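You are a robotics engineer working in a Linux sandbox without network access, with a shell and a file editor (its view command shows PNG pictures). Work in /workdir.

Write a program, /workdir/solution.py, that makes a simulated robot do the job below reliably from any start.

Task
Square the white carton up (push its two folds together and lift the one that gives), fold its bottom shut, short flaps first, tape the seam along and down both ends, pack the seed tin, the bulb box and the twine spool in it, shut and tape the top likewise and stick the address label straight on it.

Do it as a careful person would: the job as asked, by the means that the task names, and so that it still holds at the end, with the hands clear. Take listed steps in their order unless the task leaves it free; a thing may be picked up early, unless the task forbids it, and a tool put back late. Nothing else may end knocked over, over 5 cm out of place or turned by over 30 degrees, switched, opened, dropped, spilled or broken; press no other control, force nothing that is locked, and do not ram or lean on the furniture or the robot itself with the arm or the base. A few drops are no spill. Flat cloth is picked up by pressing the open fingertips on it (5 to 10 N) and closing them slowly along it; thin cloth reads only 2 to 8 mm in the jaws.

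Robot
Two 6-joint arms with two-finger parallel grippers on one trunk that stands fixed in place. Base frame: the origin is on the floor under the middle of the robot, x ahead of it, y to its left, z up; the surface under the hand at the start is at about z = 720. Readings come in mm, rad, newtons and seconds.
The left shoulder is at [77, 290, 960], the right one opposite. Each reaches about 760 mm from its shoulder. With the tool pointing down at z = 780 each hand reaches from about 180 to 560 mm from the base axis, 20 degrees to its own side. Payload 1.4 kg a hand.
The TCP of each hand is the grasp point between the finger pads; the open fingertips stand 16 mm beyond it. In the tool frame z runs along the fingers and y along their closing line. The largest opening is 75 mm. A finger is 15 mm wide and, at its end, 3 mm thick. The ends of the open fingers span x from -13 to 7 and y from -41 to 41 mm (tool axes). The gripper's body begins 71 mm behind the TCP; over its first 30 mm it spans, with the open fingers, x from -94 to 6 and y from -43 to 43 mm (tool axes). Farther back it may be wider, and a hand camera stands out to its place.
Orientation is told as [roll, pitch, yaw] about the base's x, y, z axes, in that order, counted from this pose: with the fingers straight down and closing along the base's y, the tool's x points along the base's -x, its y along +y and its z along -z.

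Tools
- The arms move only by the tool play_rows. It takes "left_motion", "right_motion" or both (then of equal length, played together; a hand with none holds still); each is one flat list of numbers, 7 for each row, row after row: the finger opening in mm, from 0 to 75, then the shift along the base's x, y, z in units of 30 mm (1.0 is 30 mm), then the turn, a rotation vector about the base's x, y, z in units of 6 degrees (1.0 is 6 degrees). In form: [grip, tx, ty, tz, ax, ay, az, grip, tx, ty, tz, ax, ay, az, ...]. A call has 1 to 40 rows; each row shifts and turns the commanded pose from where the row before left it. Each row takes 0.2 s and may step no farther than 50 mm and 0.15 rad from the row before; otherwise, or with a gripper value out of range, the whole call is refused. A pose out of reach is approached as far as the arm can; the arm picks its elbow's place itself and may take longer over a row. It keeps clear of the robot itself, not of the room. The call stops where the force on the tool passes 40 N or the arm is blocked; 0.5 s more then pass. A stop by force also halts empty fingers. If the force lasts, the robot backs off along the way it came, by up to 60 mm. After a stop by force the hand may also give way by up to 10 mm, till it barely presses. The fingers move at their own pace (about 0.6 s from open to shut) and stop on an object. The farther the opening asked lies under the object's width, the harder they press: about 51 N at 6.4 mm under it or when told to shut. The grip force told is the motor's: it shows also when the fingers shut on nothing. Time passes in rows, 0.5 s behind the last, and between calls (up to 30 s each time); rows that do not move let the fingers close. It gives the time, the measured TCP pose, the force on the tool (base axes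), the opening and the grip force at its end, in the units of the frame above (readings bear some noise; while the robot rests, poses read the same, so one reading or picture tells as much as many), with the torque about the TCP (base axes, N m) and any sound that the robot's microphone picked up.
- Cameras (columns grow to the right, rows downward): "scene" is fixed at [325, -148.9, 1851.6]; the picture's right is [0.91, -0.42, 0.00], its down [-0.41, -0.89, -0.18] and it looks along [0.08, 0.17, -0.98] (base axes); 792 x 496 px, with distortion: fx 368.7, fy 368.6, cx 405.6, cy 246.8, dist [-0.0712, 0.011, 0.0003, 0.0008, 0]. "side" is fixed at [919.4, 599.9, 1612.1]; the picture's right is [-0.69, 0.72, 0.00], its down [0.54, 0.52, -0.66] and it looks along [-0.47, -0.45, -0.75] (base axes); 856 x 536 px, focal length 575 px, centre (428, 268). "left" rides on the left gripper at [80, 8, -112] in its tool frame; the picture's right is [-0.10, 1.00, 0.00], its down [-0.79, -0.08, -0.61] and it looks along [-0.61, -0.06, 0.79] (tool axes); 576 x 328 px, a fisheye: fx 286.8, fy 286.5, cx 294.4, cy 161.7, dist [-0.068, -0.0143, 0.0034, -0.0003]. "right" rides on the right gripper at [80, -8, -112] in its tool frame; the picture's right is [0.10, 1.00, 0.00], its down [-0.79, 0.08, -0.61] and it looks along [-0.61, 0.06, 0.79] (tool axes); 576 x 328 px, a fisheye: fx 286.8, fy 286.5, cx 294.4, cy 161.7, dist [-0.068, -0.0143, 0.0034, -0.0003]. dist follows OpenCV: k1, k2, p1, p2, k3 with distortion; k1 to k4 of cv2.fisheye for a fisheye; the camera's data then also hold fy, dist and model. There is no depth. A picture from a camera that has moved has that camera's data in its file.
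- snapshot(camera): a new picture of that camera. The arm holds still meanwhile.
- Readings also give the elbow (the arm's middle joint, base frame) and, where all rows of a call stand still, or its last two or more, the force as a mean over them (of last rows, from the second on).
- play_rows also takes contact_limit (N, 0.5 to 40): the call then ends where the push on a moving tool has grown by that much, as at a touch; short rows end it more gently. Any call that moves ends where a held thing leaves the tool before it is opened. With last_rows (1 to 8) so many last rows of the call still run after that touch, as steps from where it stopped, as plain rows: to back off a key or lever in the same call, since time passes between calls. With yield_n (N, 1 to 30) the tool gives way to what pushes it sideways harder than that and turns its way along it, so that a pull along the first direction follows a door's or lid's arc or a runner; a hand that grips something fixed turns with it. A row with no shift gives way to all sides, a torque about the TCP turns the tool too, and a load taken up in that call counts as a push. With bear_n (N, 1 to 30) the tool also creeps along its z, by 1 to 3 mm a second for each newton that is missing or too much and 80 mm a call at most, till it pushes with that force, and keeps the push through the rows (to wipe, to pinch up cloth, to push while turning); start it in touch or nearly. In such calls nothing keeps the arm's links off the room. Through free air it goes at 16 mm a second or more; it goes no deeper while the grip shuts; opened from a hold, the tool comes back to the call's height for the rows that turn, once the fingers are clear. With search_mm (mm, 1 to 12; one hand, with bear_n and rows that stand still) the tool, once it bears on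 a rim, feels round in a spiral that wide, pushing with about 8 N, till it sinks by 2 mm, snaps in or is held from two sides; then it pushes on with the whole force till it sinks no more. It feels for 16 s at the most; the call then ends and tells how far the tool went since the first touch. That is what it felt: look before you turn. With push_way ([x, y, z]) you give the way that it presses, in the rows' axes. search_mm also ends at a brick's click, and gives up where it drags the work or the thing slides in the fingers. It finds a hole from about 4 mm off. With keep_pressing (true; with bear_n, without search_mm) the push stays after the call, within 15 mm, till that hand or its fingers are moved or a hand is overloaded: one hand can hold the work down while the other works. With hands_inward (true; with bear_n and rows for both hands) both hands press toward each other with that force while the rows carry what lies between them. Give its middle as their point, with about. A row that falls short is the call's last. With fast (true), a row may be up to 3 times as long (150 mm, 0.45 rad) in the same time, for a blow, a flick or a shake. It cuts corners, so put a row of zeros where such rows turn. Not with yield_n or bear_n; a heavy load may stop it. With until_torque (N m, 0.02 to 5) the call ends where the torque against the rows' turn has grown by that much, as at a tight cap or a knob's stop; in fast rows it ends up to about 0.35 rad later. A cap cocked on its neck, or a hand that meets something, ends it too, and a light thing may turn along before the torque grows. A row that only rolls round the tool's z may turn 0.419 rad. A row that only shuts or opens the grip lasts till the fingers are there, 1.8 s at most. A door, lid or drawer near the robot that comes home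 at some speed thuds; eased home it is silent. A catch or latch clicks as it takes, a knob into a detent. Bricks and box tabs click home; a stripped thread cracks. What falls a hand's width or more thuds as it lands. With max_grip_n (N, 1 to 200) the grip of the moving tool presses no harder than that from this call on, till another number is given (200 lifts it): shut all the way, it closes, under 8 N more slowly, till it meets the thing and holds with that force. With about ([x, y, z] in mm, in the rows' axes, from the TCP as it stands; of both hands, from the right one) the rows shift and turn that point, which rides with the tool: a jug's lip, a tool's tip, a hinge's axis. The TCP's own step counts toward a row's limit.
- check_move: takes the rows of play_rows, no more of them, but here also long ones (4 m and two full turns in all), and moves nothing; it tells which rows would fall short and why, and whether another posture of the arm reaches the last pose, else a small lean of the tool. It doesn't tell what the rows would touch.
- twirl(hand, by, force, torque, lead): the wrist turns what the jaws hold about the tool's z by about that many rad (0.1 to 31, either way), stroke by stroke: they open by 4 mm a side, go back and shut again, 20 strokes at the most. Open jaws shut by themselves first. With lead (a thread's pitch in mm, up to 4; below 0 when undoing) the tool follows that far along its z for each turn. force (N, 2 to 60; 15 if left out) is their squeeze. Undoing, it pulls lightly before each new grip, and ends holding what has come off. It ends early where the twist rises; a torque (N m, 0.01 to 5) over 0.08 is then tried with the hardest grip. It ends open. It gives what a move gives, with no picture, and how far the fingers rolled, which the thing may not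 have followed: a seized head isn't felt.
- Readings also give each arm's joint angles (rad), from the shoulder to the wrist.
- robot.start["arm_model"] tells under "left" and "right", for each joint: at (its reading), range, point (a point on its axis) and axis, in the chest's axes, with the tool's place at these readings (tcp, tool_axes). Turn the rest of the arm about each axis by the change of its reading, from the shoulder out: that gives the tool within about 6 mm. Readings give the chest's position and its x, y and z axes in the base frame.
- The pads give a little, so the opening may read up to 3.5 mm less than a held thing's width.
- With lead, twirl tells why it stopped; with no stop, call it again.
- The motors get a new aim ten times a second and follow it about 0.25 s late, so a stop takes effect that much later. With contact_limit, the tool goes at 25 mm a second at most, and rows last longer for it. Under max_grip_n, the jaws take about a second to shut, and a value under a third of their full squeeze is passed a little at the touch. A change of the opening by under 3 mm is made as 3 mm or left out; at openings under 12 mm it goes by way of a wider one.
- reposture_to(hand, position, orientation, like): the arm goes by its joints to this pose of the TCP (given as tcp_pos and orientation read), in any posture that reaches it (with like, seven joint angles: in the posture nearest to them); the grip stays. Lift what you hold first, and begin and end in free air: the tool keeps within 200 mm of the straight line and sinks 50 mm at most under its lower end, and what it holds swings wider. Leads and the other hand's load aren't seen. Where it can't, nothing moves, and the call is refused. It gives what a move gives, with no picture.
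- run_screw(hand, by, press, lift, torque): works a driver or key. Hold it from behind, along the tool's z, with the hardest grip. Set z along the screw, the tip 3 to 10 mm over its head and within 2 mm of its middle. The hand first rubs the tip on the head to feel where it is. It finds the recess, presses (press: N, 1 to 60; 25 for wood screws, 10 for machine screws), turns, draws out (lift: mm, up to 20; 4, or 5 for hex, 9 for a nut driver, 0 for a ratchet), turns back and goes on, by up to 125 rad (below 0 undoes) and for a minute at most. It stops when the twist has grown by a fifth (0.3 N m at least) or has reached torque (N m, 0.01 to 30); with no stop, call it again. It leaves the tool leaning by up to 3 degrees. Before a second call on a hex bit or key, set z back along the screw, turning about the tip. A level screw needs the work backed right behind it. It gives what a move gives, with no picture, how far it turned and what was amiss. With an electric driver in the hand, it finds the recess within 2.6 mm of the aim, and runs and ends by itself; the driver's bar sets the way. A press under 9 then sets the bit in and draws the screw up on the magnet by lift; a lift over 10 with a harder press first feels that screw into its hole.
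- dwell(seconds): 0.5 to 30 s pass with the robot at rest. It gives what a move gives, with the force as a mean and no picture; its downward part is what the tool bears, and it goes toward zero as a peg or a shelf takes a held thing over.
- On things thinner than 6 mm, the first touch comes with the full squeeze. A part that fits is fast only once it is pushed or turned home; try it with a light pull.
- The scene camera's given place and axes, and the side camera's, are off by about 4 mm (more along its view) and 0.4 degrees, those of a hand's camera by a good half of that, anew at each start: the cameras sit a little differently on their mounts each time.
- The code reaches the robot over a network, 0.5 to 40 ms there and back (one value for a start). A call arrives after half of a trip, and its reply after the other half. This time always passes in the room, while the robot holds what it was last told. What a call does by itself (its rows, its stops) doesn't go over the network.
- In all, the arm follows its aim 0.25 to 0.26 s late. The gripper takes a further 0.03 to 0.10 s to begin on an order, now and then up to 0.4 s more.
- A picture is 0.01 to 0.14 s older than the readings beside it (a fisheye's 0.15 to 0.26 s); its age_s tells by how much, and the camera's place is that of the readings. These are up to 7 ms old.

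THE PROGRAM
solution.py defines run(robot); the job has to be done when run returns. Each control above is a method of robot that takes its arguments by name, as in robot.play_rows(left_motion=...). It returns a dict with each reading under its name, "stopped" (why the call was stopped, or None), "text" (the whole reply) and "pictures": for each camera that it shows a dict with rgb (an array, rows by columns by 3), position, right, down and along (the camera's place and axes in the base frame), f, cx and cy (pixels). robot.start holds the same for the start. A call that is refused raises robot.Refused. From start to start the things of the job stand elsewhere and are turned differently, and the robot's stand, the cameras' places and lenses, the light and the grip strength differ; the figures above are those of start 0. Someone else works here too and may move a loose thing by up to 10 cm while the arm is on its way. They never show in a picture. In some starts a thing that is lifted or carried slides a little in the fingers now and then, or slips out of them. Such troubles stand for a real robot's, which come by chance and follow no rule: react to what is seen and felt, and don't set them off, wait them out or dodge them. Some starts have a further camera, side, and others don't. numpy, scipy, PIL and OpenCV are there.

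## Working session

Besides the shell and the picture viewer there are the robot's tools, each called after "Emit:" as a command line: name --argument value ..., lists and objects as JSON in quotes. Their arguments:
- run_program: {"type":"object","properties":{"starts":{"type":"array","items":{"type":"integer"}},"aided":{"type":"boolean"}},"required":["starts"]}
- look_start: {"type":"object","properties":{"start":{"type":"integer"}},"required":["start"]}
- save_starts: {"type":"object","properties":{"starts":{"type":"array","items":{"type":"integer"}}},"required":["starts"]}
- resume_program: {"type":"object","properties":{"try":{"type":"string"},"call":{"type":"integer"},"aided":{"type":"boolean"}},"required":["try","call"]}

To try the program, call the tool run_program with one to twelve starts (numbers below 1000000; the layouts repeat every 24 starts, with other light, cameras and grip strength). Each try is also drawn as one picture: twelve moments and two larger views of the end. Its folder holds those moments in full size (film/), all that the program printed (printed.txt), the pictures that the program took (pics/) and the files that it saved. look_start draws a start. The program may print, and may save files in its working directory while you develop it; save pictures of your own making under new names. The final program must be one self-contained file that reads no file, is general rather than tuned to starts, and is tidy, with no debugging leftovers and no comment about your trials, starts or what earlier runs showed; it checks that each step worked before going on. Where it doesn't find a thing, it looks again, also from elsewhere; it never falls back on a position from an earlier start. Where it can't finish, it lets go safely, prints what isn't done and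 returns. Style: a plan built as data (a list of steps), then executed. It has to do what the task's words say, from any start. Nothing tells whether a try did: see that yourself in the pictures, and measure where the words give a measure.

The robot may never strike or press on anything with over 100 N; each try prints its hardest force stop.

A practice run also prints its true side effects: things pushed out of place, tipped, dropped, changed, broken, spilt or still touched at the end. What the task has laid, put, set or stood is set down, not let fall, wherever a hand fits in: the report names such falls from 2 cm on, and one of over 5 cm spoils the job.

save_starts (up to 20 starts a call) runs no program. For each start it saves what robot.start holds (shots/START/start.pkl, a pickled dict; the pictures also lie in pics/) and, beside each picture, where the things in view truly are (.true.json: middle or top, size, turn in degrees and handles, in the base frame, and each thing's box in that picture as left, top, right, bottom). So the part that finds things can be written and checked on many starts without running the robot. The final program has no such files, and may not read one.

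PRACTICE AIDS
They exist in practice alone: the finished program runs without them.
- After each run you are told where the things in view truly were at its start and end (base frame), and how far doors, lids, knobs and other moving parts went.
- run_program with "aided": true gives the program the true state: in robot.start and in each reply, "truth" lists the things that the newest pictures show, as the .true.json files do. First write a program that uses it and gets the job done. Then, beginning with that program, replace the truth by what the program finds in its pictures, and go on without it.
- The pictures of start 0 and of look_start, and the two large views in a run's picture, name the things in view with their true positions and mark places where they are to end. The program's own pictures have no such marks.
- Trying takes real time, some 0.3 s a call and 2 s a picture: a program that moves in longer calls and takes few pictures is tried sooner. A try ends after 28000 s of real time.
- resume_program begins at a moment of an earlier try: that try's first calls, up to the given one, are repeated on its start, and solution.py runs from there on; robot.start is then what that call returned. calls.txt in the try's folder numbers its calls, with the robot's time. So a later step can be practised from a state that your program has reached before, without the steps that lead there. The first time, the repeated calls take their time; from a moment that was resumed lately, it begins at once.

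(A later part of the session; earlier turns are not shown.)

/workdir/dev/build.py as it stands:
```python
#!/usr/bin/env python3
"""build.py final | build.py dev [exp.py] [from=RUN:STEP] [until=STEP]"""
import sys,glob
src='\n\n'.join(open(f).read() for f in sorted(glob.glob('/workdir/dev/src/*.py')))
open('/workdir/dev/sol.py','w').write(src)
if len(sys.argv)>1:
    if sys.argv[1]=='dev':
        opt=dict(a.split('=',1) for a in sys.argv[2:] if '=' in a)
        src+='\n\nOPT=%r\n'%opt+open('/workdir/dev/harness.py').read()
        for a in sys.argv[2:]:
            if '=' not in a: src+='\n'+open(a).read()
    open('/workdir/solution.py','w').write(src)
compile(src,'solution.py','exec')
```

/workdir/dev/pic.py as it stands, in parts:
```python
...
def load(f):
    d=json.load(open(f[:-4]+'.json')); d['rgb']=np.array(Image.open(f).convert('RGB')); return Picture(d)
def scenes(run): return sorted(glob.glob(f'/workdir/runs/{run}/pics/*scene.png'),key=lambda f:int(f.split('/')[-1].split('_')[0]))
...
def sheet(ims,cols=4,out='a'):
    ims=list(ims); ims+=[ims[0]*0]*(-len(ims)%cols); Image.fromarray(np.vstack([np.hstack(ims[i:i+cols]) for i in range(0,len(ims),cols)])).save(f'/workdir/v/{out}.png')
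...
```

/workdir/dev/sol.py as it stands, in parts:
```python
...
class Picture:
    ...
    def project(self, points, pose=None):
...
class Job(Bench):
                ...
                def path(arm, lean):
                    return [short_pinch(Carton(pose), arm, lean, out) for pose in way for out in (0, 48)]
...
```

```bash
cd /workdir/dev && cut -c1-200 ../runs/107_start136/log.txt; cut -c1-150 ../runs/107_start136/trace.txt | ./sq | head -40
```

```text
[103 176s] == step 7 square the carton up
[107 532s] carton [547. 159.] 79.9 c 19 [-3  3  7 -3] [57] | inside [517. 236. 799.] y-100.0
[108 532s] carton [547. 159.] 80.3 c 19 [-3  3  7 -4] [57] | inside [517. 236. 799.] y-100.0
[116 578s] flat
[124 600s] flat
[126 610s] touch -0.4
[141 649s] carton [547. 125.] 85.5 c 79 [ 1  5 -1  0] [57] | inside [506. 147. 798.] y-94.0
[142 662s] == step 8 stand it bottom up
[143 662s] carton [547. 125.] 85.5 c 79 [ 1  5 -1  0] [57] | inside [506. 147. 798.] y-94.0
[159 712s] carton [466.  12.] 93.4 c 85 [2 1 1 1] [68] | inside [466.  16. 891.] y-87.0
[160 721s] == end 9
109 561s slide 7 l [551 252 847] lag[0 0 0] a0 w0 r [535 57 847] lag[-3 -3 -3] a1 w0
110 565s slide 8 l [551 251 731] lag[0 1 -3] a0 w0 r [541 60 729] lag[2 2 -1] a1 w0
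111 571s slide 10 l [436 103 731] lag[-4 -3 -3] a1 w0 r [447 -84 733] lag[-6 -5 -5] a2 w0
112 573s slide 11 l [440 103 791] lag[-4 2 -3] a1 w0 r [450 -83 792] lag[-6 -2 -4] a1 w0
113 576s slide 12 l [228 547 996] lag[0 -3 -2] a1 w0 r [222 -545 1004] lag[-1 0 -3] a1 w0
117 584s slide 7 l [442 107 798] lag[1 0 0] a0 w0 r [446 -84 798] lag[2 1 0] a1 w0
118 587s slide 8 l [444 106 732] lag[-1 1 -4] a0 w0 r [448 -83 732] lag[-1 0 -4] a1 w0
119 592s slide 10 l [535 139 726] lag[2 -2 2] a1 w0 r [536 -52 730] lag[-2 -1 -2] a1 w0
120 594s slide 11 l [535 137 790] lag[-4 -2 -2] a1 w0 r [532 -53 790] lag[-4 -2 -2] a1 w0
121 598s slide 12 l [228 546 996] lag[0 -2 -3] a1 w0 r [222 -545 1004] lag[-1 1 -2] a1 w0
125 607s square_up 16 l [393 120 779] lag[1 -1 1] a1 w0 r [495 -147 798] lag[-1 0 2] a0 w70
126 610s touch 2 l [396 117 719] lag[3 1 0] a1 w0
127 611s pin_down 7 l [399 118 723] lag[0 0 -3] a0 w0
128 615s pin_down 10 l [408 117 729] lag[0 0 -2] a0 w0
130 618s pin_down 13 l [419 117 727] lag[2 -1 0] a0 w0
131 619s pin_down 15 l [416 116 722] lag[6 1 1] a1 w0
132 622s square_up 18 r [493 -145 718] lag[2 1 3] a0 w70
133 624s square_up 19 l [414 116 720] lag[8 1 4] a2 w0 r [494 -128 720] lag[2 -2 1] a1 w71
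135 635s square_up 24 r [518 137 823] lag[-4 -7 -18] a3 w70
136 638s square_up 25 r [505 -21 856] lag[-2 0 2] a0 w70
137 641s square_up 26 l [383 118 792] lag[-4 2 -2] a1 w0 r [504 -28 927] lag[-1 -1 -1] a0 w70
138 647s square_up 30 l [228 547 994] lag[0 -3 -1] a1 w0 r [222 -543 1001] lag[-1 -2 0] a0 w70
145 676s grip_short_flaps 1 l [418 237 812] lag[-1 2 0] a1 w40 r [402 25 814] lag[-2 2 -1] a1 w40
146 677s grip_short_flaps 2 l [456 239 788] lag[3 1 1] a0 w40 r [442 32 791] lag[0 -4 -2] a1 w40
147 681s grip_short_flaps 3 l [460 242 790] lag[-1 -2 -2] a1 w3 r [442 27 789] lag[0 1 0] a0 w3
148 687s stand_up 13 l [440 182 934] lag[-3 -2 -2] a1 w3 r [433 -34 939] lag[-3 1 -7] a2 w3
149 690s stand_up 16 l [437 181 932] lag[0 -1 0] a1 w25
150 694s stand_up 17 l [442 183 940] lag[-5 -3 -8] a2 w3
151 697s stand_up 16 r [428 -33 932] lag[1 0 0] a1 w25
152 700s stand_up 17 r [431 -35 937] lag[-2 2 -5] a1 w3
153 704s stand_up 18 l [463 120 954] lag[-6 -3 -4] a3 w3 r [464 -96 957] lag[-7 0 -7] a2 w3
154 705s release_short_flaps 3 l [462 119 951] lag[-5 -2 -8] a2 w3 r [465 -95 955] lag[-8 -1 -12] a3 w3
155 707s release_short_flaps 4 l [442 118 989] lag[-2 -1 -1] a1 w50 r [442 -98 991] lag[-2 2 -3] a1 w50
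156 711s release_short_flaps 6 l [227 544 993] lag[1 0 0] a1 w50 r [221 -544 1001] lag[0 -1 0] a1 w50
```

```bash
cd /workdir/dev && python3 build.py final && awk 'length>120' ../solution.py | wc -l && cp ../solution.py ../v/solution_run108.py && timeout 300 python3 dry.py 3 22 | cut -c1-400
```

```text
0
start 22 915s cpu 17s goal y [40, 25, 0, -25] | 6.slide:0 gap 38; 25.stick_label:2048 r:label 4; 25.stick_label:2049 r:label -2;
start 3 913s cpu 17s goal y [40, 25, 0, -25] | 6.slide:0 gap 61; 25.stick_label:2048 r:label 4; 25.stick_label:2049 r:label -2;
```

Emit:
run_program --starts '[142,143,144,147,148,152,153,154,155,156,157,164]'

```text
start 142: the program ran to its end; ended at 1449 s after 614 calls; force stops 0; side effects: none; picture: runs/108_start142/film.png
truly, at the start (base frame, mm): seed tin middle [417.0, -321.0, 734.0], turned -76.0 degrees; white carton inside top [472.0, 28.0, 798.0], turned -120.0 degrees; bulb box middle [399.0, -470.0, 740.0], turned -121.0 degrees; twine spool middle [445.0, 415.0, 740.0], turned 30.0 degrees; address label middle [599.0, -338.0, 795.0], turned -64.0 degrees; white carton front bottom flap middle [433.0, 50.0, 722.0], turned to 0.0 degrees (shut 90.0, open 0.0); white carton left bottom flap middle [452.0, 75.0, 728.0], turned to 0.0 degrees (shut 90.0, open 0.0); white carton back bottom flap middle [359.0, -80.0, 731.0], turned to 0.0 degrees (shut 90.0, open 0.0); white carton right bottom flap middle [347.0, -108.0, 724.0], turned to -0.0 degrees (shut 90.0, open 0.0); white carton left wall middle [525.0, 32.0, 728.0], turned to 2.0 degrees (shut 90.0, open 0.0); white carton back wall middle [436.0, -124.0, 731.0], turned to 178.0 degrees (shut 90.0, open 0.0); white carton right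 wall middle [421.0, -150.0, 724.0], turned to 2.0 degrees (shut 90.0, open 0.0); white carton left top flap middle [599.0, -10.0, 728.0], turned to 0.0 degrees (shut 90.0, open 0.0); white carton front top flap middle [588.0, -38.0, 722.0], turned to 0.0 degrees (shut 90.0, open 0.0); white carton back top flap middle [513.0, -168.0, 731.0], turned to 0.0 degrees (shut 90.0, open 0.0); white carton right top flap middle [495.0, -192.0, 724.0], turned to -0.0 degrees (shut 90.0, open 0.0)
truly, at the end (base frame, mm): white carton middle [533.0, -40.0, 772.0], turned -132.0 degrees; seed tin middle [478.0, 70.0, 741.0], turned -132.0 degrees; white carton inside top [477.0, 12.0, 728.0], turned -132.0 degrees; bulb box middle [533.0, 14.0, 747.0], turned -134.0 degrees; twine spool middle [455.0, -33.0, 747.0], turned -43.0 degrees; address label middle [496.0, -4.0, 825.0], turned -43.0 degrees
truly, parts that move: white carton front bottom flap turns from 90 (shut) to 0 (open) degrees: 0 at the start, -3.8 to 90.3 on the way, 90 at the end; white carton left bottom flap turns from 90 (shut) to 0 (open) degrees: 0 at the start, -1.3 to 110.9 on the way, 89.7 at the end; white carton back bottom flap turns from 90 (shut) to 0 (open) degrees: 0 at the start, -3.9 to 90.3 on the way, 90 at the end; white carton right bottom flap turns from 90 (shut) to 0 (open) degrees: -0 at the start, -0.9 to 116.2 on the way, 89.8 at the end; white carton left wall turns from 90 (shut) to 0 (open) degrees: 2 at the start, 2 to 135 on the way, 89.8 at the end; white carton back wall turns from 90 (shut) to 0 (open) degrees: 178 at the start, 45 to 178 on the way, 90.2 at the end; white carton right wall turns from 90 (shut) to 0 (open) degrees: 2 at the start, 2 to 90.7 on the way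, 89.8 at the end; white carton left top flap turns from 90 (shut) to 0 (open) degrees: 0 at the start, -0.7 to 105.5 on the way, 90 at the end
The carton is packed, taped and labelled.

start 143: the program ran to its end; ended at 1513 s after 645 calls; force stops 0; side effects: none; picture: runs/108_start143/film.png
truly, at the start (base frame, mm): white carton middle [495.0, 106.0, 722.0], turned -83.0 degrees; seed tin middle [450.0, -228.0, 734.0], turned -32.0 degrees; white carton inside top [451.0, 101.0, 798.0], turned -83.0 degrees; bulb box middle [457.0, -389.0, 740.0], turned 77.0 degrees; twine spool middle [480.0, 551.0, 740.0], turned 27.0 degrees; address label middle [584.0, -276.0, 795.0], turned -66.0 degrees; white carton left bottom flap middle [407.0, 126.0, 728.0], turned to 0.0 degrees (shut 90.0, open 0.0); white carton front bottom flap middle [407.0, 95.0, 722.0], turned to 0.0 degrees (shut 90.0, open 0.0); white carton back bottom flap middle [425.0, -53.0, 731.0], turned to 0.0 degrees (shut 90.0, open 0.0); white carton left wall middle [492.0, 136.0, 728.0], turned to 2.0 degrees (shut 90.0, open 0.0); white carton back wall middle [513.0, -43.0, 731.0], turned to 178.0 degrees (shut 90.0, open 0.0); white carton left top flap middle [576.0, 146.0, 728.0], turned to 0.0 degrees (shut 90.0, open 0.0); white carton front top flap middle [583.0, 117.0, 722.0], turned to 0.0 degrees (shut 90.0, open 0.0); label feeder middle [608.0, -265.0, 757.0], turned -66.0 degrees; red tape gun middle [556.0, 345.0, 749.0], turned 12.0 degrees; white carton back top flap middle [601.0, -32.0, 731.0], turned to 0.0 degrees (shut 90.0, open 0.0)
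truly, at the end (base frame, mm): white carton middle [540.0, -34.0, 772.0], turned -134.0 degrees; seed tin middle [483.0, 75.0, 741.0], turned 45.0 degrees; white carton inside top [485.0, 19.0, 728.0], turned -134.0 degrees; bulb box middle [546.0, 21.0, 747.0], turned 46.0 degrees; twine spool middle [469.0, -25.0, 747.0], turned 76.0 degrees; address label middle [509.0, 3.0, 825.0], turned -45.0 degrees
truly, parts that move: white carton left bottom flap turns from 90 (shut) to 0 (open) degrees: 0 at the start, -0.3 to 111.6 on the way, 89.7 at the end; white carton front bottom flap turns from 90 (shut) to 0 (open) degrees: 0 at the start, -3.2 to 90.3 on the way, 90 at the end; white carton back bottom flap turns from 90 (shut) to 0 (open) degrees: 0 at the start, -2 to 90.3 on the way, 90 at the end; white carton left wall turns from 90 (shut) to 0 (open) degrees: 2 at the start, 2 to 135 on the way, 89.6 at the end; white carton back wall turns from 90 (shut) to 0 (open) degrees: 178 at the start, 45 to 178 on the way, 90.4 at the end; white carton left top flap turns from 90 (shut) to 0 (open) degrees: 0 at the start, -1 to 105.5 on the way, 89.9 at the end; white carton front top flap turns from 90 (shut) to 0 (open) degrees: 0 at the start, -3.6 to 90.3 on the way, 90.2 at the end; white carton back top flap turns from 90 (shut) to 0 (open) degrees: 0 at the start, -10.4 to 90.3 on the way, 90.2 at the end
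The carton is packed, taped and labelled.

start 144: the program ran to its end; ended at 1719 s after 771 calls; force stops 1, the hardest at 40 N; side effects: none; picture: runs/108_start144/film.png
truly, at the start (base frame, mm): white carton middle [476.0, 57.0, 722.0], turned -87.0 degrees; seed tin middle [485.0, -249.0, 734.0], turned 23.0 degrees; white carton inside top [432.0, 54.0, 798.0], turned -87.0 degrees; bulb box middle [499.0, -374.0, 740.0], turned 75.0 degrees; twine spool middle [468.0, 494.0, 740.0], turned 86.0 degrees; address label middle [682.0, -255.0, 795.0], turned -96.0 degrees; white carton left bottom flap middle [390.0, 82.0, 728.0], turned to 0.0 degrees (shut 90.0, open 0.0); white carton front bottom flap middle [388.0, 52.0, 722.0], turned to 0.0 degrees (shut 90.0, open 0.0); white carton left wall middle [475.0, 87.0, 728.0], turned to 2.0 degrees (shut 90.0, open 0.0); white carton left top flap middle [560.0, 91.0, 728.0], turned to 0.0 degrees (shut 90.0, open 0.0); white carton back bottom flap middle [395.0, -98.0, 731.0], turned to 0.0 degrees (shut 90.0, open 0.0); white carton front top flap middle [565.0, 61.0, 722.0], turned to 0.0 degrees (shut 90.0, open 0.0); white carton right bottom flap middle [400.0, -127.0, 724.0], turned to -0.0 degrees (shut 90.0, open 0.0); white carton back wall middle [484.0, -93.0, 731.0], turned to 178.0 degrees (shut 90.0, open 0.0); white carton back top flap middle [572.0, -89.0, 731.0], turned to 0.0 degrees (shut 90.0, open 0.0); red tape gun middle [597.0, 334.0, 749.0], turned 7.0 degrees
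truly, at the end (base frame, mm): white carton middle [543.0, -36.0, 772.0], turned -134.0 degrees; seed tin middle [491.0, 81.0, 741.0], turned -132.0 degrees; white carton inside top [487.0, 17.0, 728.0], turned -134.0 degrees; bulb box middle [548.0, 19.0, 747.0], turned 45.0 degrees; twine spool middle [475.0, -26.0, 747.0], turned 15.0 degrees; address label middle [512.0, -1.0, 825.0], turned -44.0 degrees
truly, parts that move: white carton left bottom flap turns from 90 (shut) to 0 (open) degrees: 0 at the start, -1 to 110.7 on the way, 89.7 at the end; white carton front bottom flap turns from 90 (shut) to 0 (open) degrees: 0 at the start, -5 to 90.3 on the way, 90 at the end; white carton left wall turns from 90 (shut) to 0 (open) degrees: 2 at the start, 2 to 135 on the way, 89.7 at the end; white carton left top flap turns from 90 (shut) to 0 (open) degrees: 0 at the start, -0.6 to 103 on the way, 89.9 at the end; white carton back bottom flap turns from 90 (shut) to 0 (open) degrees: 0 at the start, -6.6 to 90.3 on the way, 90 at the end; white carton front top flap turns from 90 (shut) to 0 (open) degrees: 0 at the start, -0.2 to 90.3 on the way, 90.2 at the end; white carton right bottom flap turns from 90 (shut) to 0 (open) degrees: -0 at the start, -0.2 to 105.1 on the way, 89.7 at the end; white carton back wall turns from 90 (shut) to 0 (open) degrees: 178 at the start, 45 to 178 on the way, 90.3 at the end
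Trying to pack the twine spool: the twine spool could not be taken.
Trying to pack the twine spool: stopped in row 12 (left hand): the arm was blocked; the commanded pose is now the measured one.
Trying to pack the twine spool: stopped in row 12 (left hand): the arm was blocked; the commanded pose is now the measured one.
Trying to pack the twine spool: stopped in row 2 (left hand): the force on the tool passed its limit at 40 N (the readings are from after the stop); the commanded pose is now the measured one.
Trying to pack the twine spool: the twine spool could not be taken.
Trying to stick the label on: the label stayed on the feeder.
The carton is packed, taped and labelled.

start 147: the program ran to its end; ended at 625 s after 222 calls; force stops 0; side effects: none; picture: runs/108_start147/film.png
truly, at the start (base frame, mm): white carton middle [518.0, 13.0, 722.0], turned -97.0 degrees; seed tin middle [460.0, -340.0, 734.0], turned 32.0 degrees; white carton inside top [474.0, 19.0, 798.0], turned -97.0 degrees; bulb box middle [483.0, -466.0, 740.0], turned -84.0 degrees; twine spool middle [425.0, 387.0, 740.0], turned -47.0 degrees; address label middle [655.0, -378.0, 795.0], turned -118.0 degrees; white carton right bottom flap middle [411.0, -155.0, 724.0], turned to -0.0 degrees (shut 90.0, open 0.0); white carton back bottom flap middle [411.0, -124.0, 731.0], turned to 0.0 degrees (shut 90.0, open 0.0); white carton right wall middle [495.0, -166.0, 724.0], turned to 2.0 degrees (shut 90.0, open 0.0); white carton back wall middle [499.0, -136.0, 731.0], turned to 178.0 degrees (shut 90.0, open 0.0); white carton right top flap middle [579.0, -177.0, 724.0], turned to -0.0 degrees (shut 90.0, open 0.0); white carton back top flap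 middle [587.0, -147.0, 731.0], turned to 0.0 degrees (shut 90.0, open 0.0); red tape gun middle [603.0, 228.0, 749.0], turned 9.0 degrees; white carton front bottom flap middle [430.0, 24.0, 722.0], turned to 0.0 degrees (shut 90.0, open 0.0); white carton left bottom flap middle [438.0, 54.0, 728.0], turned to 0.0 degrees (shut 90.0, open 0.0); white carton left wall middle [522.0, 43.0, 728.0], turned to 2.0 degrees (shut 90.0, open 0.0)
truly, at the end (base frame, mm): seed tin middle [460.0, -340.0, 734.0], turned 32.0 degrees; bulb box middle [483.0, -466.0, 740.0], turned -84.0 degrees; twine spool middle [425.0, 387.0, 740.0], turned -47.0 degrees; address label middle [655.0, -378.0, 795.0], turned -118.0 degrees; red tape gun middle [508.0, 475.0, 749.0], turned -42.0 degrees
truly, parts that move: white carton right bottom flap turns from 90 (shut) to 0 (open) degrees: -0 at the start, -0 to -0 on the way, -0 at the end; white carton back bottom flap turns from 90 (shut) to 0 (open) degrees: 0 at the start, 0 to 0 on the way, 0 at the end; white carton right wall turns from 90 (shut) to 0 (open) degrees: 2 at the start, 2 to 135 on the way, 77.1 at the end; white carton back wall turns from 90 (shut) to 0 (open) degrees: 178 at the start, 45 to 178 on the way, 102.9 at the end; white carton right top flap turns from 90 (shut) to 0 (open) degrees: -0 at the start, -0 to -0 on the way, -0 at the end; white carton back top flap turns from 90 (shut) to 0 (open) degrees: 0 at the start, 0 to 0 on the way, 0 at the end; white carton front bottom flap turns from 90 (shut) to 0 (open) degrees: 0 at the start, -0.1 to 0 on the way, -0 at the end; white carton left bottom flap turns from 90 (shut) to 0 (open) degrees: 0 at the start, 0 to 0.1 on the way, 0.1 at the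 end
Trying to square the carton up: the carton did not open.
Trying to square the carton up: the carton did not open.
Trying to square the carton up: the carton is not to be seen.
Trying to square the carton up: the carton is not to be seen.
Trying to square the carton up: the carton is not to be seen.
Trying to square the carton up: the carton is not to be seen.
Not done: square the carton up; stand it bottom up; crease the short bottom flaps; fold the short bottom flaps; tuck the short bottom flaps in; fold the long bottom flaps; tape the bottom; line the carton up; turn it over; pack the seed tin; pack the bulb box; pack the twine spool; crease the short top flaps; fold the short top flaps; tuck the short top flaps in; fold the long top flaps; tape the top; put the tape gun back; stick the label on

start 148: the program ran to its end; ended at 1631 s after 690 calls; force stops 0; side effects: none; picture: runs/108_start148/film.png
truly, at the start (base frame, mm): white carton middle [464.0, 109.0, 722.0], turned -79.0 degrees; seed tin middle [451.0, -280.0, 734.0], turned 61.0 degrees; white carton inside top [420.0, 101.0, 798.0], turned -79.0 degrees; bulb box middle [578.0, -450.0, 740.0], turned 148.0 degrees; twine spool middle [512.0, 491.0, 740.0], turned 147.0 degrees; address label middle [551.0, -254.0, 795.0], turned -90.0 degrees; white carton left bottom flap middle [375.0, 123.0, 728.0], turned to 0.0 degrees (shut 90.0, open 0.0); white carton front bottom flap middle [377.0, 93.0, 722.0], turned to 0.0 degrees (shut 90.0, open 0.0); white carton left wall middle [459.0, 139.0, 728.0], turned to 2.0 degrees (shut 90.0, open 0.0); white carton back bottom flap middle [404.0, -55.0, 731.0], turned to 0.0 degrees (shut 90.0, open 0.0); white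 carton left top flap middle [542.0, 154.0, 728.0], turned to 0.0 degrees (shut 90.0, open 0.0); white carton front top flap middle [551.0, 125.0, 722.0], turned to 0.0 degrees (shut 90.0, open 0.0); white carton right bottom flap middle [414.0, -84.0, 724.0], turned to -0.0 degrees (shut 90.0, open 0.0); white carton back wall middle [492.0, -38.0, 731.0], turned to 178.0 degrees (shut 90.0, open 0.0); white carton right wall middle [497.0, -68.0, 724.0], turned to 2.0 degrees (shut 90.0, open 0.0); red tape gun middle [549.0, 337.0, 749.0], turned 4.0 degrees
truly, at the end (base frame, mm): white carton middle [547.0, 19.0, 772.0], turned -125.0 degrees; seed tin middle [479.0, 123.0, 741.0], turned 55.0 degrees; white carton inside top [484.0, 63.0, 728.0], turned -125.0 degrees; bulb box middle [545.0, 71.0, 747.0], turned -127.0 degrees; twine spool middle [477.0, 19.0, 747.0], turned -76.0 degrees; address label middle [507.0, 47.0, 825.0], turned -36.0 degrees
truly, parts that move: white carton left bottom flap turns from 90 (shut) to 0 (open) degrees: 0 at the start, -0.9 to 111 on the way, 89.7 at the end; white carton front bottom flap turns from 90 (shut) to 0 (open) degrees: 0 at the start, -3.6 to 90.3 on the way, 90 at the end; white carton left wall turns from 90 (shut) to 0 (open) degrees: 2 at the start, 2 to 135 on the way, 89.5 at the end; white carton back bottom flap turns from 90 (shut) to 0 (open) degrees: 0 at the start, -4.3 to 90.3 on the way, 90 at the end; white carton left top flap turns from 90 (shut) to 0 (open) degrees: 0 at the start, -1.5 to 106.2 on the way, 89.9 at the end; white carton front top flap turns from 90 (shut) to 0 (open) degrees: 0 at the start, -1.3 to 90.3 on the way, 90.2 at the end; white carton right bottom flap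 turns from 90 (shut) to 0 (open) degrees: -0 at the start, -1.6 to 113.6 on the way, 89.7 at the end; white carton back wall turns from 90 (shut) to 0 (open) degrees: 178 at the start, 45 to 178 on the way, 90.5 at the end
Trying to put the tape gun back: stopped in row 7 (left hand): the held thing left the tool; the commanded pose is now the measured one.
The carton is packed, taped and labelled.

start 152: the program ran to its end; ended at 792 s after 359 calls; force stops 0; side effects: none; picture: runs/108_start152/film.png
truly, at the start (base frame, mm): seed tin middle [451.0, -278.0, 734.0], turned 120.0 degrees; white carton inside top [460.0, 89.0, 798.0], turned -85.0 degrees; bulb box middle [532.0, -479.0, 740.0], turned 95.0 degrees; twine spool middle [502.0, 512.0, 740.0], turned -156.0 degrees; address label middle [565.0, -285.0, 795.0], turned -101.0 degrees; white carton left bottom flap middle [418.0, 116.0, 728.0], turned to 0.0 degrees (shut 90.0, open 0.0); white carton front bottom flap middle [416.0, 86.0, 722.0], turned to 0.0 degrees (shut 90.0, open 0.0); white carton left wall middle [502.0, 123.0, 728.0], turned to 2.0 degrees (shut 90.0, open 0.0); white carton back bottom flap middle [429.0, -64.0, 731.0], turned to 0.0 degrees (shut 90.0, open 0.0); white carton right bottom flap middle [436.0, -94.0, 724.0], turned to -0.0 degrees (shut 90.0, open 0.0); white carton back wall middle [518.0, -56.0, 731.0], turned to 178.0 degrees (shut 90.0, open 0.0); white carton left top flap middle [587.0, 130.0, 728.0], turned to 0.0 degrees (shut 90.0, open 0.0); white carton right wall middle [520.0, -87.0, 724.0], turned to 2.0 degrees (shut 90.0, open 0.0); white carton front top flap middle [593.0, 101.0, 722.0], turned to 0.0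 degrees (shut 90.0, open 0.0); white carton back top flap middle [606.0, -49.0, 731.0], turned to 0.0 degrees (shut 90.0, open 0.0); label feeder middle [591.0, -290.0, 757.0], turned -101.0 degrees
truly, at the end (base frame, mm): seed tin middle [417.0, -425.0, 734.0], turned -45.0 degrees; white carton inside top [494.0, 20.0, 891.0], turned -136.0 degrees; bulb box middle [532.0, -479.0, 740.0], turned 95.0 degrees; twine spool middle [418.0, 430.0, 740.0], turned 118.0 degrees; address label middle [565.0, -285.0, 795.0], turned -101.0 degrees
truly, parts that move: white carton left bottom flap turns from 90 (shut) to 0 (open) degrees: 0 at the start, -0.2 to 115.4 on the way, 90 at the end; white carton front bottom flap turns from 90 (shut) to 0 (open) degrees: 0 at the start, -4.4 to 90.3 on the way, 90.3 at the end; white carton left wall turns from 90 (shut) to 0 (open) degrees: 2 at the start, 2 to 135 on the way, 89.5 at the end; white carton back bottom flap turns from 90 (shut) to 0 (open) degrees: 0 at the start, -6.9 to 90.3 on the way, 90.3 at the end; white carton right bottom flap turns from 90 (shut) to 0 (open) degrees: -0 at the start, -0.9 to 123.7 on the way, 90 at the end; white carton back wall turns from 90 (shut) to 0 (open) degrees: 178 at the start, 45 to 178 on the way, 90.5 at the end; white carton left top flap turns from 90 (shut) to 0 (open) degrees: 0 at the start, 0 to 0 on the way, 0 at the end; white carton right wall turns from 90 (shut) to 0 (open) degrees: 2 at the start, 2 to 135 on the way, 89.5 at the end
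Laying the tape gun down: stopped in row 28 (left hand): the held thing left the tool; the commanded pose is now the measured one.
Trying to tape the bottom: the left hand has no reach or no room.
Trying to tape the bottom: the left hand has no reach or no room.
Trying to tape the bottom: the left hand has no reach or no room.
Trying to tape the bottom: the left hand has no reach or no room.
Trying to tape the bottom: the left hand has no reach or no room.
Trying to tape the bottom: the left hand has no reach or no room.
Not done: tape the bottom; line the carton up; turn it over; pack the seed tin; pack the bulb box; pack the twine spool; crease the short top flaps; fold the short top flaps; tuck the short top flaps in; fold the long top flaps; tape the top; put the tape gun back; stick the label on

start 153: the program ran to its end; ended at 1531 s after 645 calls; force stops 1, the hardest at 40 N; side effects: none; picture: runs/108_start153/film.png
truly, at the start (base frame, mm): white carton middle [463.0, 48.0, 722.0], turned -80.0 degrees; seed tin middle [467.0, -377.0, 734.0], turned -94.0 degrees; white carton inside top [419.0, 40.0, 798.0], turned -80.0 degrees; bulb box middle [556.0, -482.0, 740.0], turned -179.0 degrees; twine spool middle [499.0, 547.0, 740.0], turned 79.0 degrees; address label middle [635.0, -251.0, 795.0], turned -99.0 degrees; red tape gun middle [598.0, 292.0, 749.0], turned 7.0 degrees; white carton right bottom flap middle [410.0, -144.0, 724.0], turned to -0.0 degrees (shut 90.0, open 0.0)
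truly, at the end (base frame, mm): white carton middle [525.0, -36.0, 772.0], turned -134.0 degrees; seed tin middle [471.0, 78.0, 741.0], turned -133.0 degrees; white carton inside top [470.0, 18.0, 728.0], turned -134.0 degrees; bulb box middle [533.0, 22.0, 747.0], turned -137.0 degrees; twine spool middle [454.0, -26.0, 747.0], turned -7.0 degrees; address label middle [491.0, 2.0, 825.0], turned -45.0 degrees
truly, parts that move: white carton right bottom flap turns from 90 (shut) to 0 (open) degrees: -0 at the start, -2 to 111.7 on the way, 89.7 at the end; white carton left top flap turns from 90 (shut) to 0 (open) degrees: 0 at the start, -0.4 to 107.5 on the way, 90 at the end; white carton left wall turns from 90 (shut) to 0 (open) degrees: 2 at the start, 2 to 134.5 on the way, 89.7 at the end; white carton front top flap turns from 90 (shut) to 0 (open) degrees: 0 at the start, -1 to 90.3 on the way, 90.3 at the end; white carton left bottom flap turns from 90 (shut) to 0 (open) degrees: 0 at the start, -0.4 to 107.3 on the way, 89.7 at the end; white carton front bottom flap turns from 90 (shut) to 0 (open) degrees: 0 at the start, -4.4 to 90.3 on the way, 90 at the end; white carton back top flap turns from 90 (shut) to 0 (open) degrees: 0 at the start, -10.5 to 90.3 on the way, 90.2 at the end; white carton back wall turns from 90 (shut) to 0 (open) degrees: 178 at the start, 45.5 to 178 on the way, 90.3 at the end
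Trying to square the carton up: stopped in row 18 (left hand): the force on the tool passed its limit at 40 N (the readings are from after the stop); the commanded pose is now the measured one.
The carton is packed, taped and labelled.

start 154: the program ran to its end; ended at 1646 s after 685 calls; force stops 0; side effects: none; picture: runs/108_start154/film.png
truly, at the start (base frame, mm): white carton middle [455.0, 11.0, 722.0], turned 9.0 degrees; seed tin middle [441.0, -344.0, 734.0], turned -172.0 degrees; white carton inside top [461.0, -33.0, 798.0], turned 9.0 degrees; bulb box middle [530.0, -476.0, 740.0], turned 168.0 degrees; twine spool middle [412.0, 457.0, 740.0], turned -125.0 degrees; address label middle [489.0, -203.0, 795.0], turned -99.0 degrees; white carton left top flap middle [412.0, 91.0, 728.0], turned to 0.0 degrees (shut 90.0, open 0.0); white carton left wall middle [425.0, 7.0, 728.0], turned to 2.0 degrees (shut 90.0, open 0.0); white carton front top flap middle [442.0, 99.0, 722.0], turned to 0.0 degrees (shut 90.0, open 0.0); white carton left bottom flap middle [438.0, -77.0, 728.0], turned to 0.0 degrees (shut 90.0, open 0.0); white carton front bottom flap middle [468.0, -77.0, 722.0], turned to 0.0 degrees (shut 90.0, open 0.0); white carton back top flap middle [590.0, 121.0, 731.0], turned to 0.0 degrees (shut 90.0, open 0.0); white carton back wall middle [603.0, 33.0, 731.0], turned to 178.0 degrees (shut 90.0, open 0.0); red tape gun middle [542.0, 273.0, 749.0], turned 18.0 degrees; white carton back bottom flap middle [616.0, -55.0, 731.0], turned to 0.0 degrees (shut 90.0, open 0.0); label feeder middle [515.0, -207.0, 757.0], turned -99.0 degrees
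truly, at the end (base frame, mm): white carton middle [568.0, 52.0, 772.0], turned -117.0 degrees; seed tin middle [480.0, 142.0, 741.0], turned -117.0 degrees; white carton inside top [499.0, 86.0, 728.0], turned -117.0 degrees; bulb box middle [555.0, 107.0, 747.0], turned -119.0 degrees; twine spool middle [497.0, 44.0, 747.0], turned -167.0 degrees; address label middle [529.0, 75.0, 825.0], turned -27.0 degrees
truly, parts that move: white carton left top flap turns from 90 (shut) to 0 (open) degrees: 0 at the start, -1.6 to 110.5 on the way, 90 at the end; white carton left wall turns from 90 (shut) to 0 (open) degrees: 2 at the start, 2 to 135 on the way, 89.7 at the end; white carton front top flap turns from 90 (shut) to 0 (open) degrees: 0 at the start, -10.3 to 90.3 on the way, 90.3 at the end; white carton left bottom flap turns from 90 (shut) to 0 (open) degrees: 0 at the start, -0.9 to 113.8 on the way, 89.7 at the end; white carton front bottom flap turns from 90 (shut) to 0 (open) degrees: 0 at the start, -4.3 to 90.3 on the way, 90 at the end; white carton back top flap turns from 90 (shut) to 0 (open) degrees: 0 at the start, -5.7 to 90.3 on the way, 90.3 at the end; white carton back wall turns from 90 (shut) to 0 (open) degrees: 178 at the start, 45 to 178 on the way, 90.3 at the end; white carton back bottom flap turns from 90 (shut) to 0 (open) degrees: 0 at the start, -4.7 to 90.3 on the way, 90 at the end
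Trying to fold the long top flaps: the flaps spring up too far.
The carton is packed, taped and labelled.

start 155: the program ran to its end; ended at 1568 s after 673 calls; force stops 0; side effects: none; picture: runs/108_start155/film.png
truly, at the start (base frame, mm): seed tin middle [407.0, -241.0, 734.0], turned 67.0 degrees; white carton inside top [458.0, 109.0, 799.0], turned -99.0 degrees; bulb box middle [490.0, -412.0, 740.0], turned -3.0 degrees; twine spool middle [489.0, 561.0, 740.0], turned 123.0 degrees; address label middle [598.0, -231.0, 795.0], turned -58.0 degrees; white carton left bottom flap middle [423.0, 145.0, 728.0], turned to 0.0 degrees (shut 90.0, open 0.0); white carton front bottom flap middle [415.0, 116.0, 722.0], turned to 0.0 degrees (shut 90.0, open 0.0); white carton left wall middle [507.0, 131.0, 728.0], turned to 2.0 degrees (shut 90.0, open 0.0); white carton back bottom flap middle [391.0, -32.0, 731.0], turned to 0.0 degrees (shut 90.0, open 0.0); white carton right bottom flap middle [390.0, -63.0, 724.0], turned to -0.0 degrees (shut 90.0, open 0.0); white carton back wall middle [479.0, -46.0, 731.0], turned to 178.0 degrees (shut 90.0, open 0.0); white carton left top flap middle [591.0, 118.0, 728.0], turned to 0.0 degrees (shut 90.0, open 0.0); white carton front top flap middle [590.0, 88.0, 722.0], turned to 0.0 degrees (shut 90.0, open 0.0); white carton right wall middle [474.0, -76.0, 724.0], turned to 2.0 degrees (shut 90.0, open 0.0); white carton back top flap middle [566.0, -60.0, 731.0], turned to 0.0 degrees (shut 90.0, open 0.0); red tape gun middle [565.0, 354.0, 749.0], turned 17.0 degrees
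truly, at the end (base frame, mm): white carton inside top [488.0, 16.0, 728.0], turned -133.0 degrees; bulb box middle [549.0, 19.0, 747.0], turned 46.0 degrees; twine spool middle [469.0, -27.0, 747.0], turned 49.0 degrees; address label middle [508.0, 0.0, 825.0], turned -43.0 degrees
truly, parts that move: white carton left bottom flap turns from 90 (shut) to 0 (open) degrees: 0 at the start, -0.4 to 113 on the way, 89.7 at the end; white carton front bottom flap turns from 90 (shut) to 0 (open) degrees: 0 at the start, -4.8 to 90.3 on the way, 90 at the end; white carton left wall turns from 90 (shut) to 0 (open) degrees: 2 at the start, 2 to 135 on the way, 89.6 at the end; white carton back bottom flap turns from 90 (shut) to 0 (open) degrees: 0 at the start, -4.8 to 90.3 on the way, 90 at the end; white carton right bottom flap turns from 90 (shut) to 0 (open) degrees: -0 at the start, -0.7 to 111.1 on the way, 89.7 at the end; white carton back wall turns from 90 (shut) to 0 (open) degrees: 178 at the start, 45 to 178 on the way, 90.4 at the end; white carton left top flap turns from 90 (shut) to 0 (open) degrees: 0 at the start, -0.3 to 106 on the way, 89.9 at the end; white carton front top flap turns from 90 (shut) to 0 (open) degrees: 0 at the start, -0.1 to 90.3 on the way, 90.2 at the end
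Trying to pack the bulb box: a finger came down on the bulb box.
The carton is packed, taped and labelled.

start 156: the program ran to its end; ended at 1554 s after 665 calls; force stops 0; side effects: none; picture: runs/108_start156/film.png
truly, at the start (base frame, mm): white carton middle [451.0, 19.0, 722.0], turned -93.0 degrees; seed tin middle [394.0, -359.0, 734.0], turned -97.0 degrees; white carton inside top [406.0, 21.0, 798.0], turned -93.0 degrees; bulb box middle [353.0, -528.0, 740.0], turned -63.0 degrees; twine spool middle [355.0, 427.0, 740.0], turned 58.0 degrees; address label middle [557.0, -312.0, 795.0], turned -61.0 degrees; white carton back bottom flap middle [355.0, -127.0, 731.0], turned to 0.0 degrees (shut 90.0, open 0.0); white carton right bottom flap middle [358.0, -157.0, 724.0], turned to -0.0 degrees (shut 90.0, open 0.0); white carton back wall middle [444.0, -131.0, 731.0], turned to 178.0 degrees (shut 90.0, open 0.0); white carton right wall middle [443.0, -161.0, 724.0], turned to 2.0 degrees (shut 90.0, open 0.0); white carton front bottom flap middle [362.0, 23.0, 722.0], turned to 0.0 degrees (shut 90.0, open 0.0); red tape gun middle [495.0, 256.0, 749.0], turned -3.0 degrees; white carton left bottom flap middle [367.0, 53.0, 728.0], turned to 0.0 degrees (shut 90.0, open 0.0); white carton back top flap middle [533.0, -135.0, 731.0], turned to 0.0 degrees (shut 90.0, open 0.0); white carton left wall middle [452.0, 49.0, 728.0], turned to 2.0 degrees (shut 90.0, open 0.0); label feeder middle [580.0, -299.0, 757.0], turned -61.0 degrees
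truly, at the end (base frame, mm): white carton middle [537.0, -34.0, 772.0], turned -136.0 degrees; seed tin middle [488.0, 77.0, 741.0], turned -136.0 degrees; white carton inside top [484.0, 21.0, 728.0], turned -136.0 degrees; bulb box middle [543.0, 19.0, 747.0], turned 42.0 degrees; twine spool middle [467.0, -22.0, 747.0], turned 102.0 degrees; address label middle [500.0, 5.0, 825.0], turned -45.0 degrees
truly, parts that move: white carton back bottom flap turns from 90 (shut) to 0 (open) degrees: 0 at the start, -6.7 to 90.3 on the way, 90 at the end; white carton right bottom flap turns from 90 (shut) to 0 (open) degrees: -0 at the start, -3.7 to 126.8 on the way, 89.7 at the end; white carton back wall turns from 90 (shut) to 0 (open) degrees: 178 at the start, 45 to 178 on the way, 90.3 at the end; white carton right wall turns from 90 (shut) to 0 (open) degrees: 2 at the start, 2 to 135 on the way, 89.7 at the end; white carton front bottom flap turns from 90 (shut) to 0 (open) degrees: 0 at the start, -5 to 90.3 on the way, 90 at the end; white carton left bottom flap turns from 90 (shut) to 0 (open) degrees: 0 at the start, -1.3 to 124.5 on the way, 89.7 at the end; white carton back top flap turns from 90 (shut) to 0 (open) degrees: 0 at the start, -12.8 to 90.3 on the way, 90.2 at the end; white carton left wall turns from 90 (shut) to 0 (open) degrees: 2 at the start, 2 to 135 on the way, 89.7 at the end
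The carton is packed, taped and labelled.

start 157: the program ran to its end; ended at 1448 s after 610 calls; force stops 0; side effects: none; picture: runs/108_start157/film.png
truly, at the start (base frame, mm): white carton middle [403.0, 0.0, 722.0], turned -92.0 degrees; seed tin middle [359.0, -512.0, 734.0], turned -133.0 degrees; white carton inside top [358.0, 2.0, 798.0], turned -92.0 degrees; bulb box middle [345.0, -626.0, 740.0], turned 168.0 degrees; twine spool middle [380.0, 401.0, 740.0], turned 134.0 degrees; address label middle [553.0, -380.0, 795.0], turned -79.0 degrees; red tape gun middle [442.0, 209.0, 749.0], turned 9.0 degrees; white carton left wall middle [404.0, 31.0, 728.0], turned to 2.0 degrees (shut 90.0, open 0.0); white carton left bottom flap middle [319.0, 33.0, 728.0], turned to 0.0 degrees (shut 90.0, open 0.0); white carton right bottom flap middle [313.0, -177.0, 724.0], turned to -0.0 degrees (shut 90.0, open 0.0)
truly, at the end (base frame, mm): seed tin middle [471.0, 81.0, 741.0], turned -132.0 degrees; white carton inside top [470.0, 23.0, 728.0], turned -133.0 degrees; bulb box middle [526.0, 23.0, 747.0], turned -133.0 degrees; twine spool middle [449.0, -21.0, 747.0], turned 165.0 degrees; address label middle [489.0, 6.0, 825.0], turned -44.0 degrees
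truly, parts that move: white carton left wall turns from 90 (shut) to 0 (open) degrees: 2 at the start, 2 to 135 on the way, 89.6 at the end; white carton left bottom flap turns from 90 (shut) to 0 (open) degrees: 0 at the start, -0.4 to 110.7 on the way, 89.7 at the end; white carton right bottom flap turns from 90 (shut) to 0 (open) degrees: -0 at the start, -0.8 to 101.5 on the way, 89.7 at the end; white carton left top flap turns from 90 (shut) to 0 (open) degrees: 0 at the start, -0.8 to 103.7 on the way, 90 at the end; white carton front top flap turns from 90 (shut) to 0 (open) degrees: 0 at the start, -0.3 to 90.3 on the way, 90.3 at the end; white carton front bottom flap turns from 90 (shut) to 0 (open) degrees: 0 at the start, -2.8 to 90.3 on the way, 90 at the end; white carton back wall turns from 90 (shut) to 0 (open) degrees: 178 at the start, 45 to 178 on the way, 90.4 at the end; white carton back top flap turns from 90 (shut) to 0 (open) degrees: 0 at the start, -12.1 to 90.3 on the way, 90.2 at the end
The carton is packed, taped and labelled.

start 164: the program ran to its end; ended at 1572 s after 662 calls; force stops 0; side effects: none; picture: runs/108_start164/film.png
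truly, at the start (base frame, mm): seed tin middle [421.0, -210.0, 734.0], turned 130.0 degrees; white carton inside top [450.0, 133.0, 798.0], turned -75.0 degrees; bulb box middle [541.0, -355.0, 740.0], turned -1.0 degrees; twine spool middle [385.0, 500.0, 740.0], turned 27.0 degrees; address label middle [630.0, -208.0, 795.0], turned -64.0 degrees; white carton left bottom flap middle [404.0, 152.0, 728.0], turned to 0.0 degrees (shut 90.0, open 0.0); white carton front bottom flap middle [408.0, 122.0, 722.0], turned to 0.0 degrees (shut 90.0, open 0.0); white carton left wall middle [486.0, 174.0, 728.0], turned to 2.0 degrees (shut 90.0, open 0.0); white carton left top flap middle [568.0, 195.0, 728.0], turned to 0.0 degrees (shut 90.0, open 0.0); white carton back bottom flap middle [446.0, -23.0, 731.0], turned to 0.0 degrees (shut 90.0, open 0.0); white carton front top flap middle [579.0, 167.0, 722.0], turned to 0.0 degrees (shut 90.0, open 0.0); white carton back wall middle [532.0, 0.0, 731.0], turned to 178.0 degrees (shut 90.0, open 0.0); white carton right bottom flap middle [457.0, -51.0, 724.0], turned to -0.0 degrees (shut 90.0, open 0.0); white carton back top flap middle [618.0, 22.0, 731.0], turned to 0.0 degrees (shut 90.0, open 0.0); red tape gun middle [603.0, 364.0, 749.0], turned -5.0 degrees
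truly, at the end (base frame, mm): white carton middle [537.0, -33.0, 772.0], turned -133.0 degrees; seed tin middle [485.0, 82.0, 741.0], turned -133.0 degrees; white carton inside top [481.0, 20.0, 728.0], turned -133.0 degrees; bulb box middle [545.0, 26.0, 747.0], turned 44.0 degrees; twine spool middle [463.0, -30.0, 747.0], turned 60.0 degrees; address label middle [500.0, -2.0, 825.0], turned -43.0 degrees
truly, parts that move: white carton left bottom flap turns from 90 (shut) to 0 (open) degrees: 0 at the start, -0.4 to 114.1 on the way, 89.7 at the end; white carton front bottom flap turns from 90 (shut) to 0 (open) degrees: 0 at the start, -4.5 to 90.3 on the way, 90 at the end; white carton left wall turns from 90 (shut) to 0 (open) degrees: 2 at the start, 2 to 135 on the way, 89.5 at the end; white carton left top flap turns from 90 (shut) to 0 (open) degrees: 0 at the start, -1 to 107.8 on the way, 89.9 at the end; white carton back bottom flap turns from 90 (shut) to 0 (open) degrees: 0 at the start, -6.4 to 90.3 on the way, 90 at the end; white carton front top flap turns from 90 (shut) to 0 (open) degrees: 0 at the start, -0.5 to 90.3 on the way, 90.2 at the end; white carton back wall turns from 90 (shut) to 0 (open) degrees: 178 at the start, 45 to 178 on the way, 90.5 at the end; white carton right bottom flap turns from 90 (shut) to 0 (open) degrees: -0 at the start, -0.8 to 121 on the way, 89.7 at the end
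Trying to square the carton up: the fingers slipped off the rim of the lower layer.
The carton is packed, taped and labelled.
```

```bash
cd /workdir/dev
cat > d36.py <<'E'
from pic import *
# d36.py run x y r k cols first:last[:step]
run=sys.argv[1]; x,y,r=map(int,sys.argv[2:5]); k=float(sys.argv[5]); cols=int(sys.argv[6]); sl=slice(*[int(a) if a else None for a in sys.argv[7].split(':')])
fs=scenes(run); print(len(fs),[os.path.basename(f)[:3] for f in fs] if 'os' in globals() else [f[-13:-10] for f in fs]); ims=[]
for f in fs[sl]:
    p=load(f); u,v=p.project(np.array([x,y,750.])).astype(int); big=cv2.copyMakeBorder(p.rgb,200,200,200,200,0)
    im=cv2.resize(big[v-r+200:v+r+200,u-r+200:u+r+200],None,fx=k,fy=k,interpolation=cv2.INTER_CUBIC); cv2.putText(im,f[-13:-10],(2,12),0,.42,(255,255,0)); ims.append(im)
sheet(ims,cols,sys.argv[8] if len(sys.argv)>8 else 'a')
E
python3 d36.py 108_start147 520 100 110 1.4 4 9:21 a; python3 d36.py 108_start152 600 400 110 1.8 3 -14:-11 b; mkdir -p ../keep; for s in 147 152 144 153; do mkdir -p ../keep/$s; cp ../runs/108_start$s/pics/*scene.* ../keep/$s/; done; cp ../runs/108_start144/pics/*left.* ../keep/144/; du -sh ../keep
```

```text
43 ['000', '003', '004', '005', '006', '038', '071', '072', '073', '074', '075', '076', '077', '078', '079', '080', '105', '106', '117', '118', '147', '148', '149', '159', '168', '195', '196', '197', '199', '201', '203', '212', '214', '216', '218', '226', '228', '230', '232', '240', '242', '244', '246']
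56 ['000', '003', '004', '005', '006', '039', '072', '073', '074', '075', '076', '077', '078', '101', '102', '128', '129', '130', '149', '150', '159', '160', '182', '183', '204', '205', '216', '226', '242', '243', '259', '260', '271', '282', '283', '298', '307', '308', '322', '323', '324', '335', '339', '356', '385', '386', '387', '388', '389', '390', '391', '392', '393', '394', '395', '396']
178M	../keep
```

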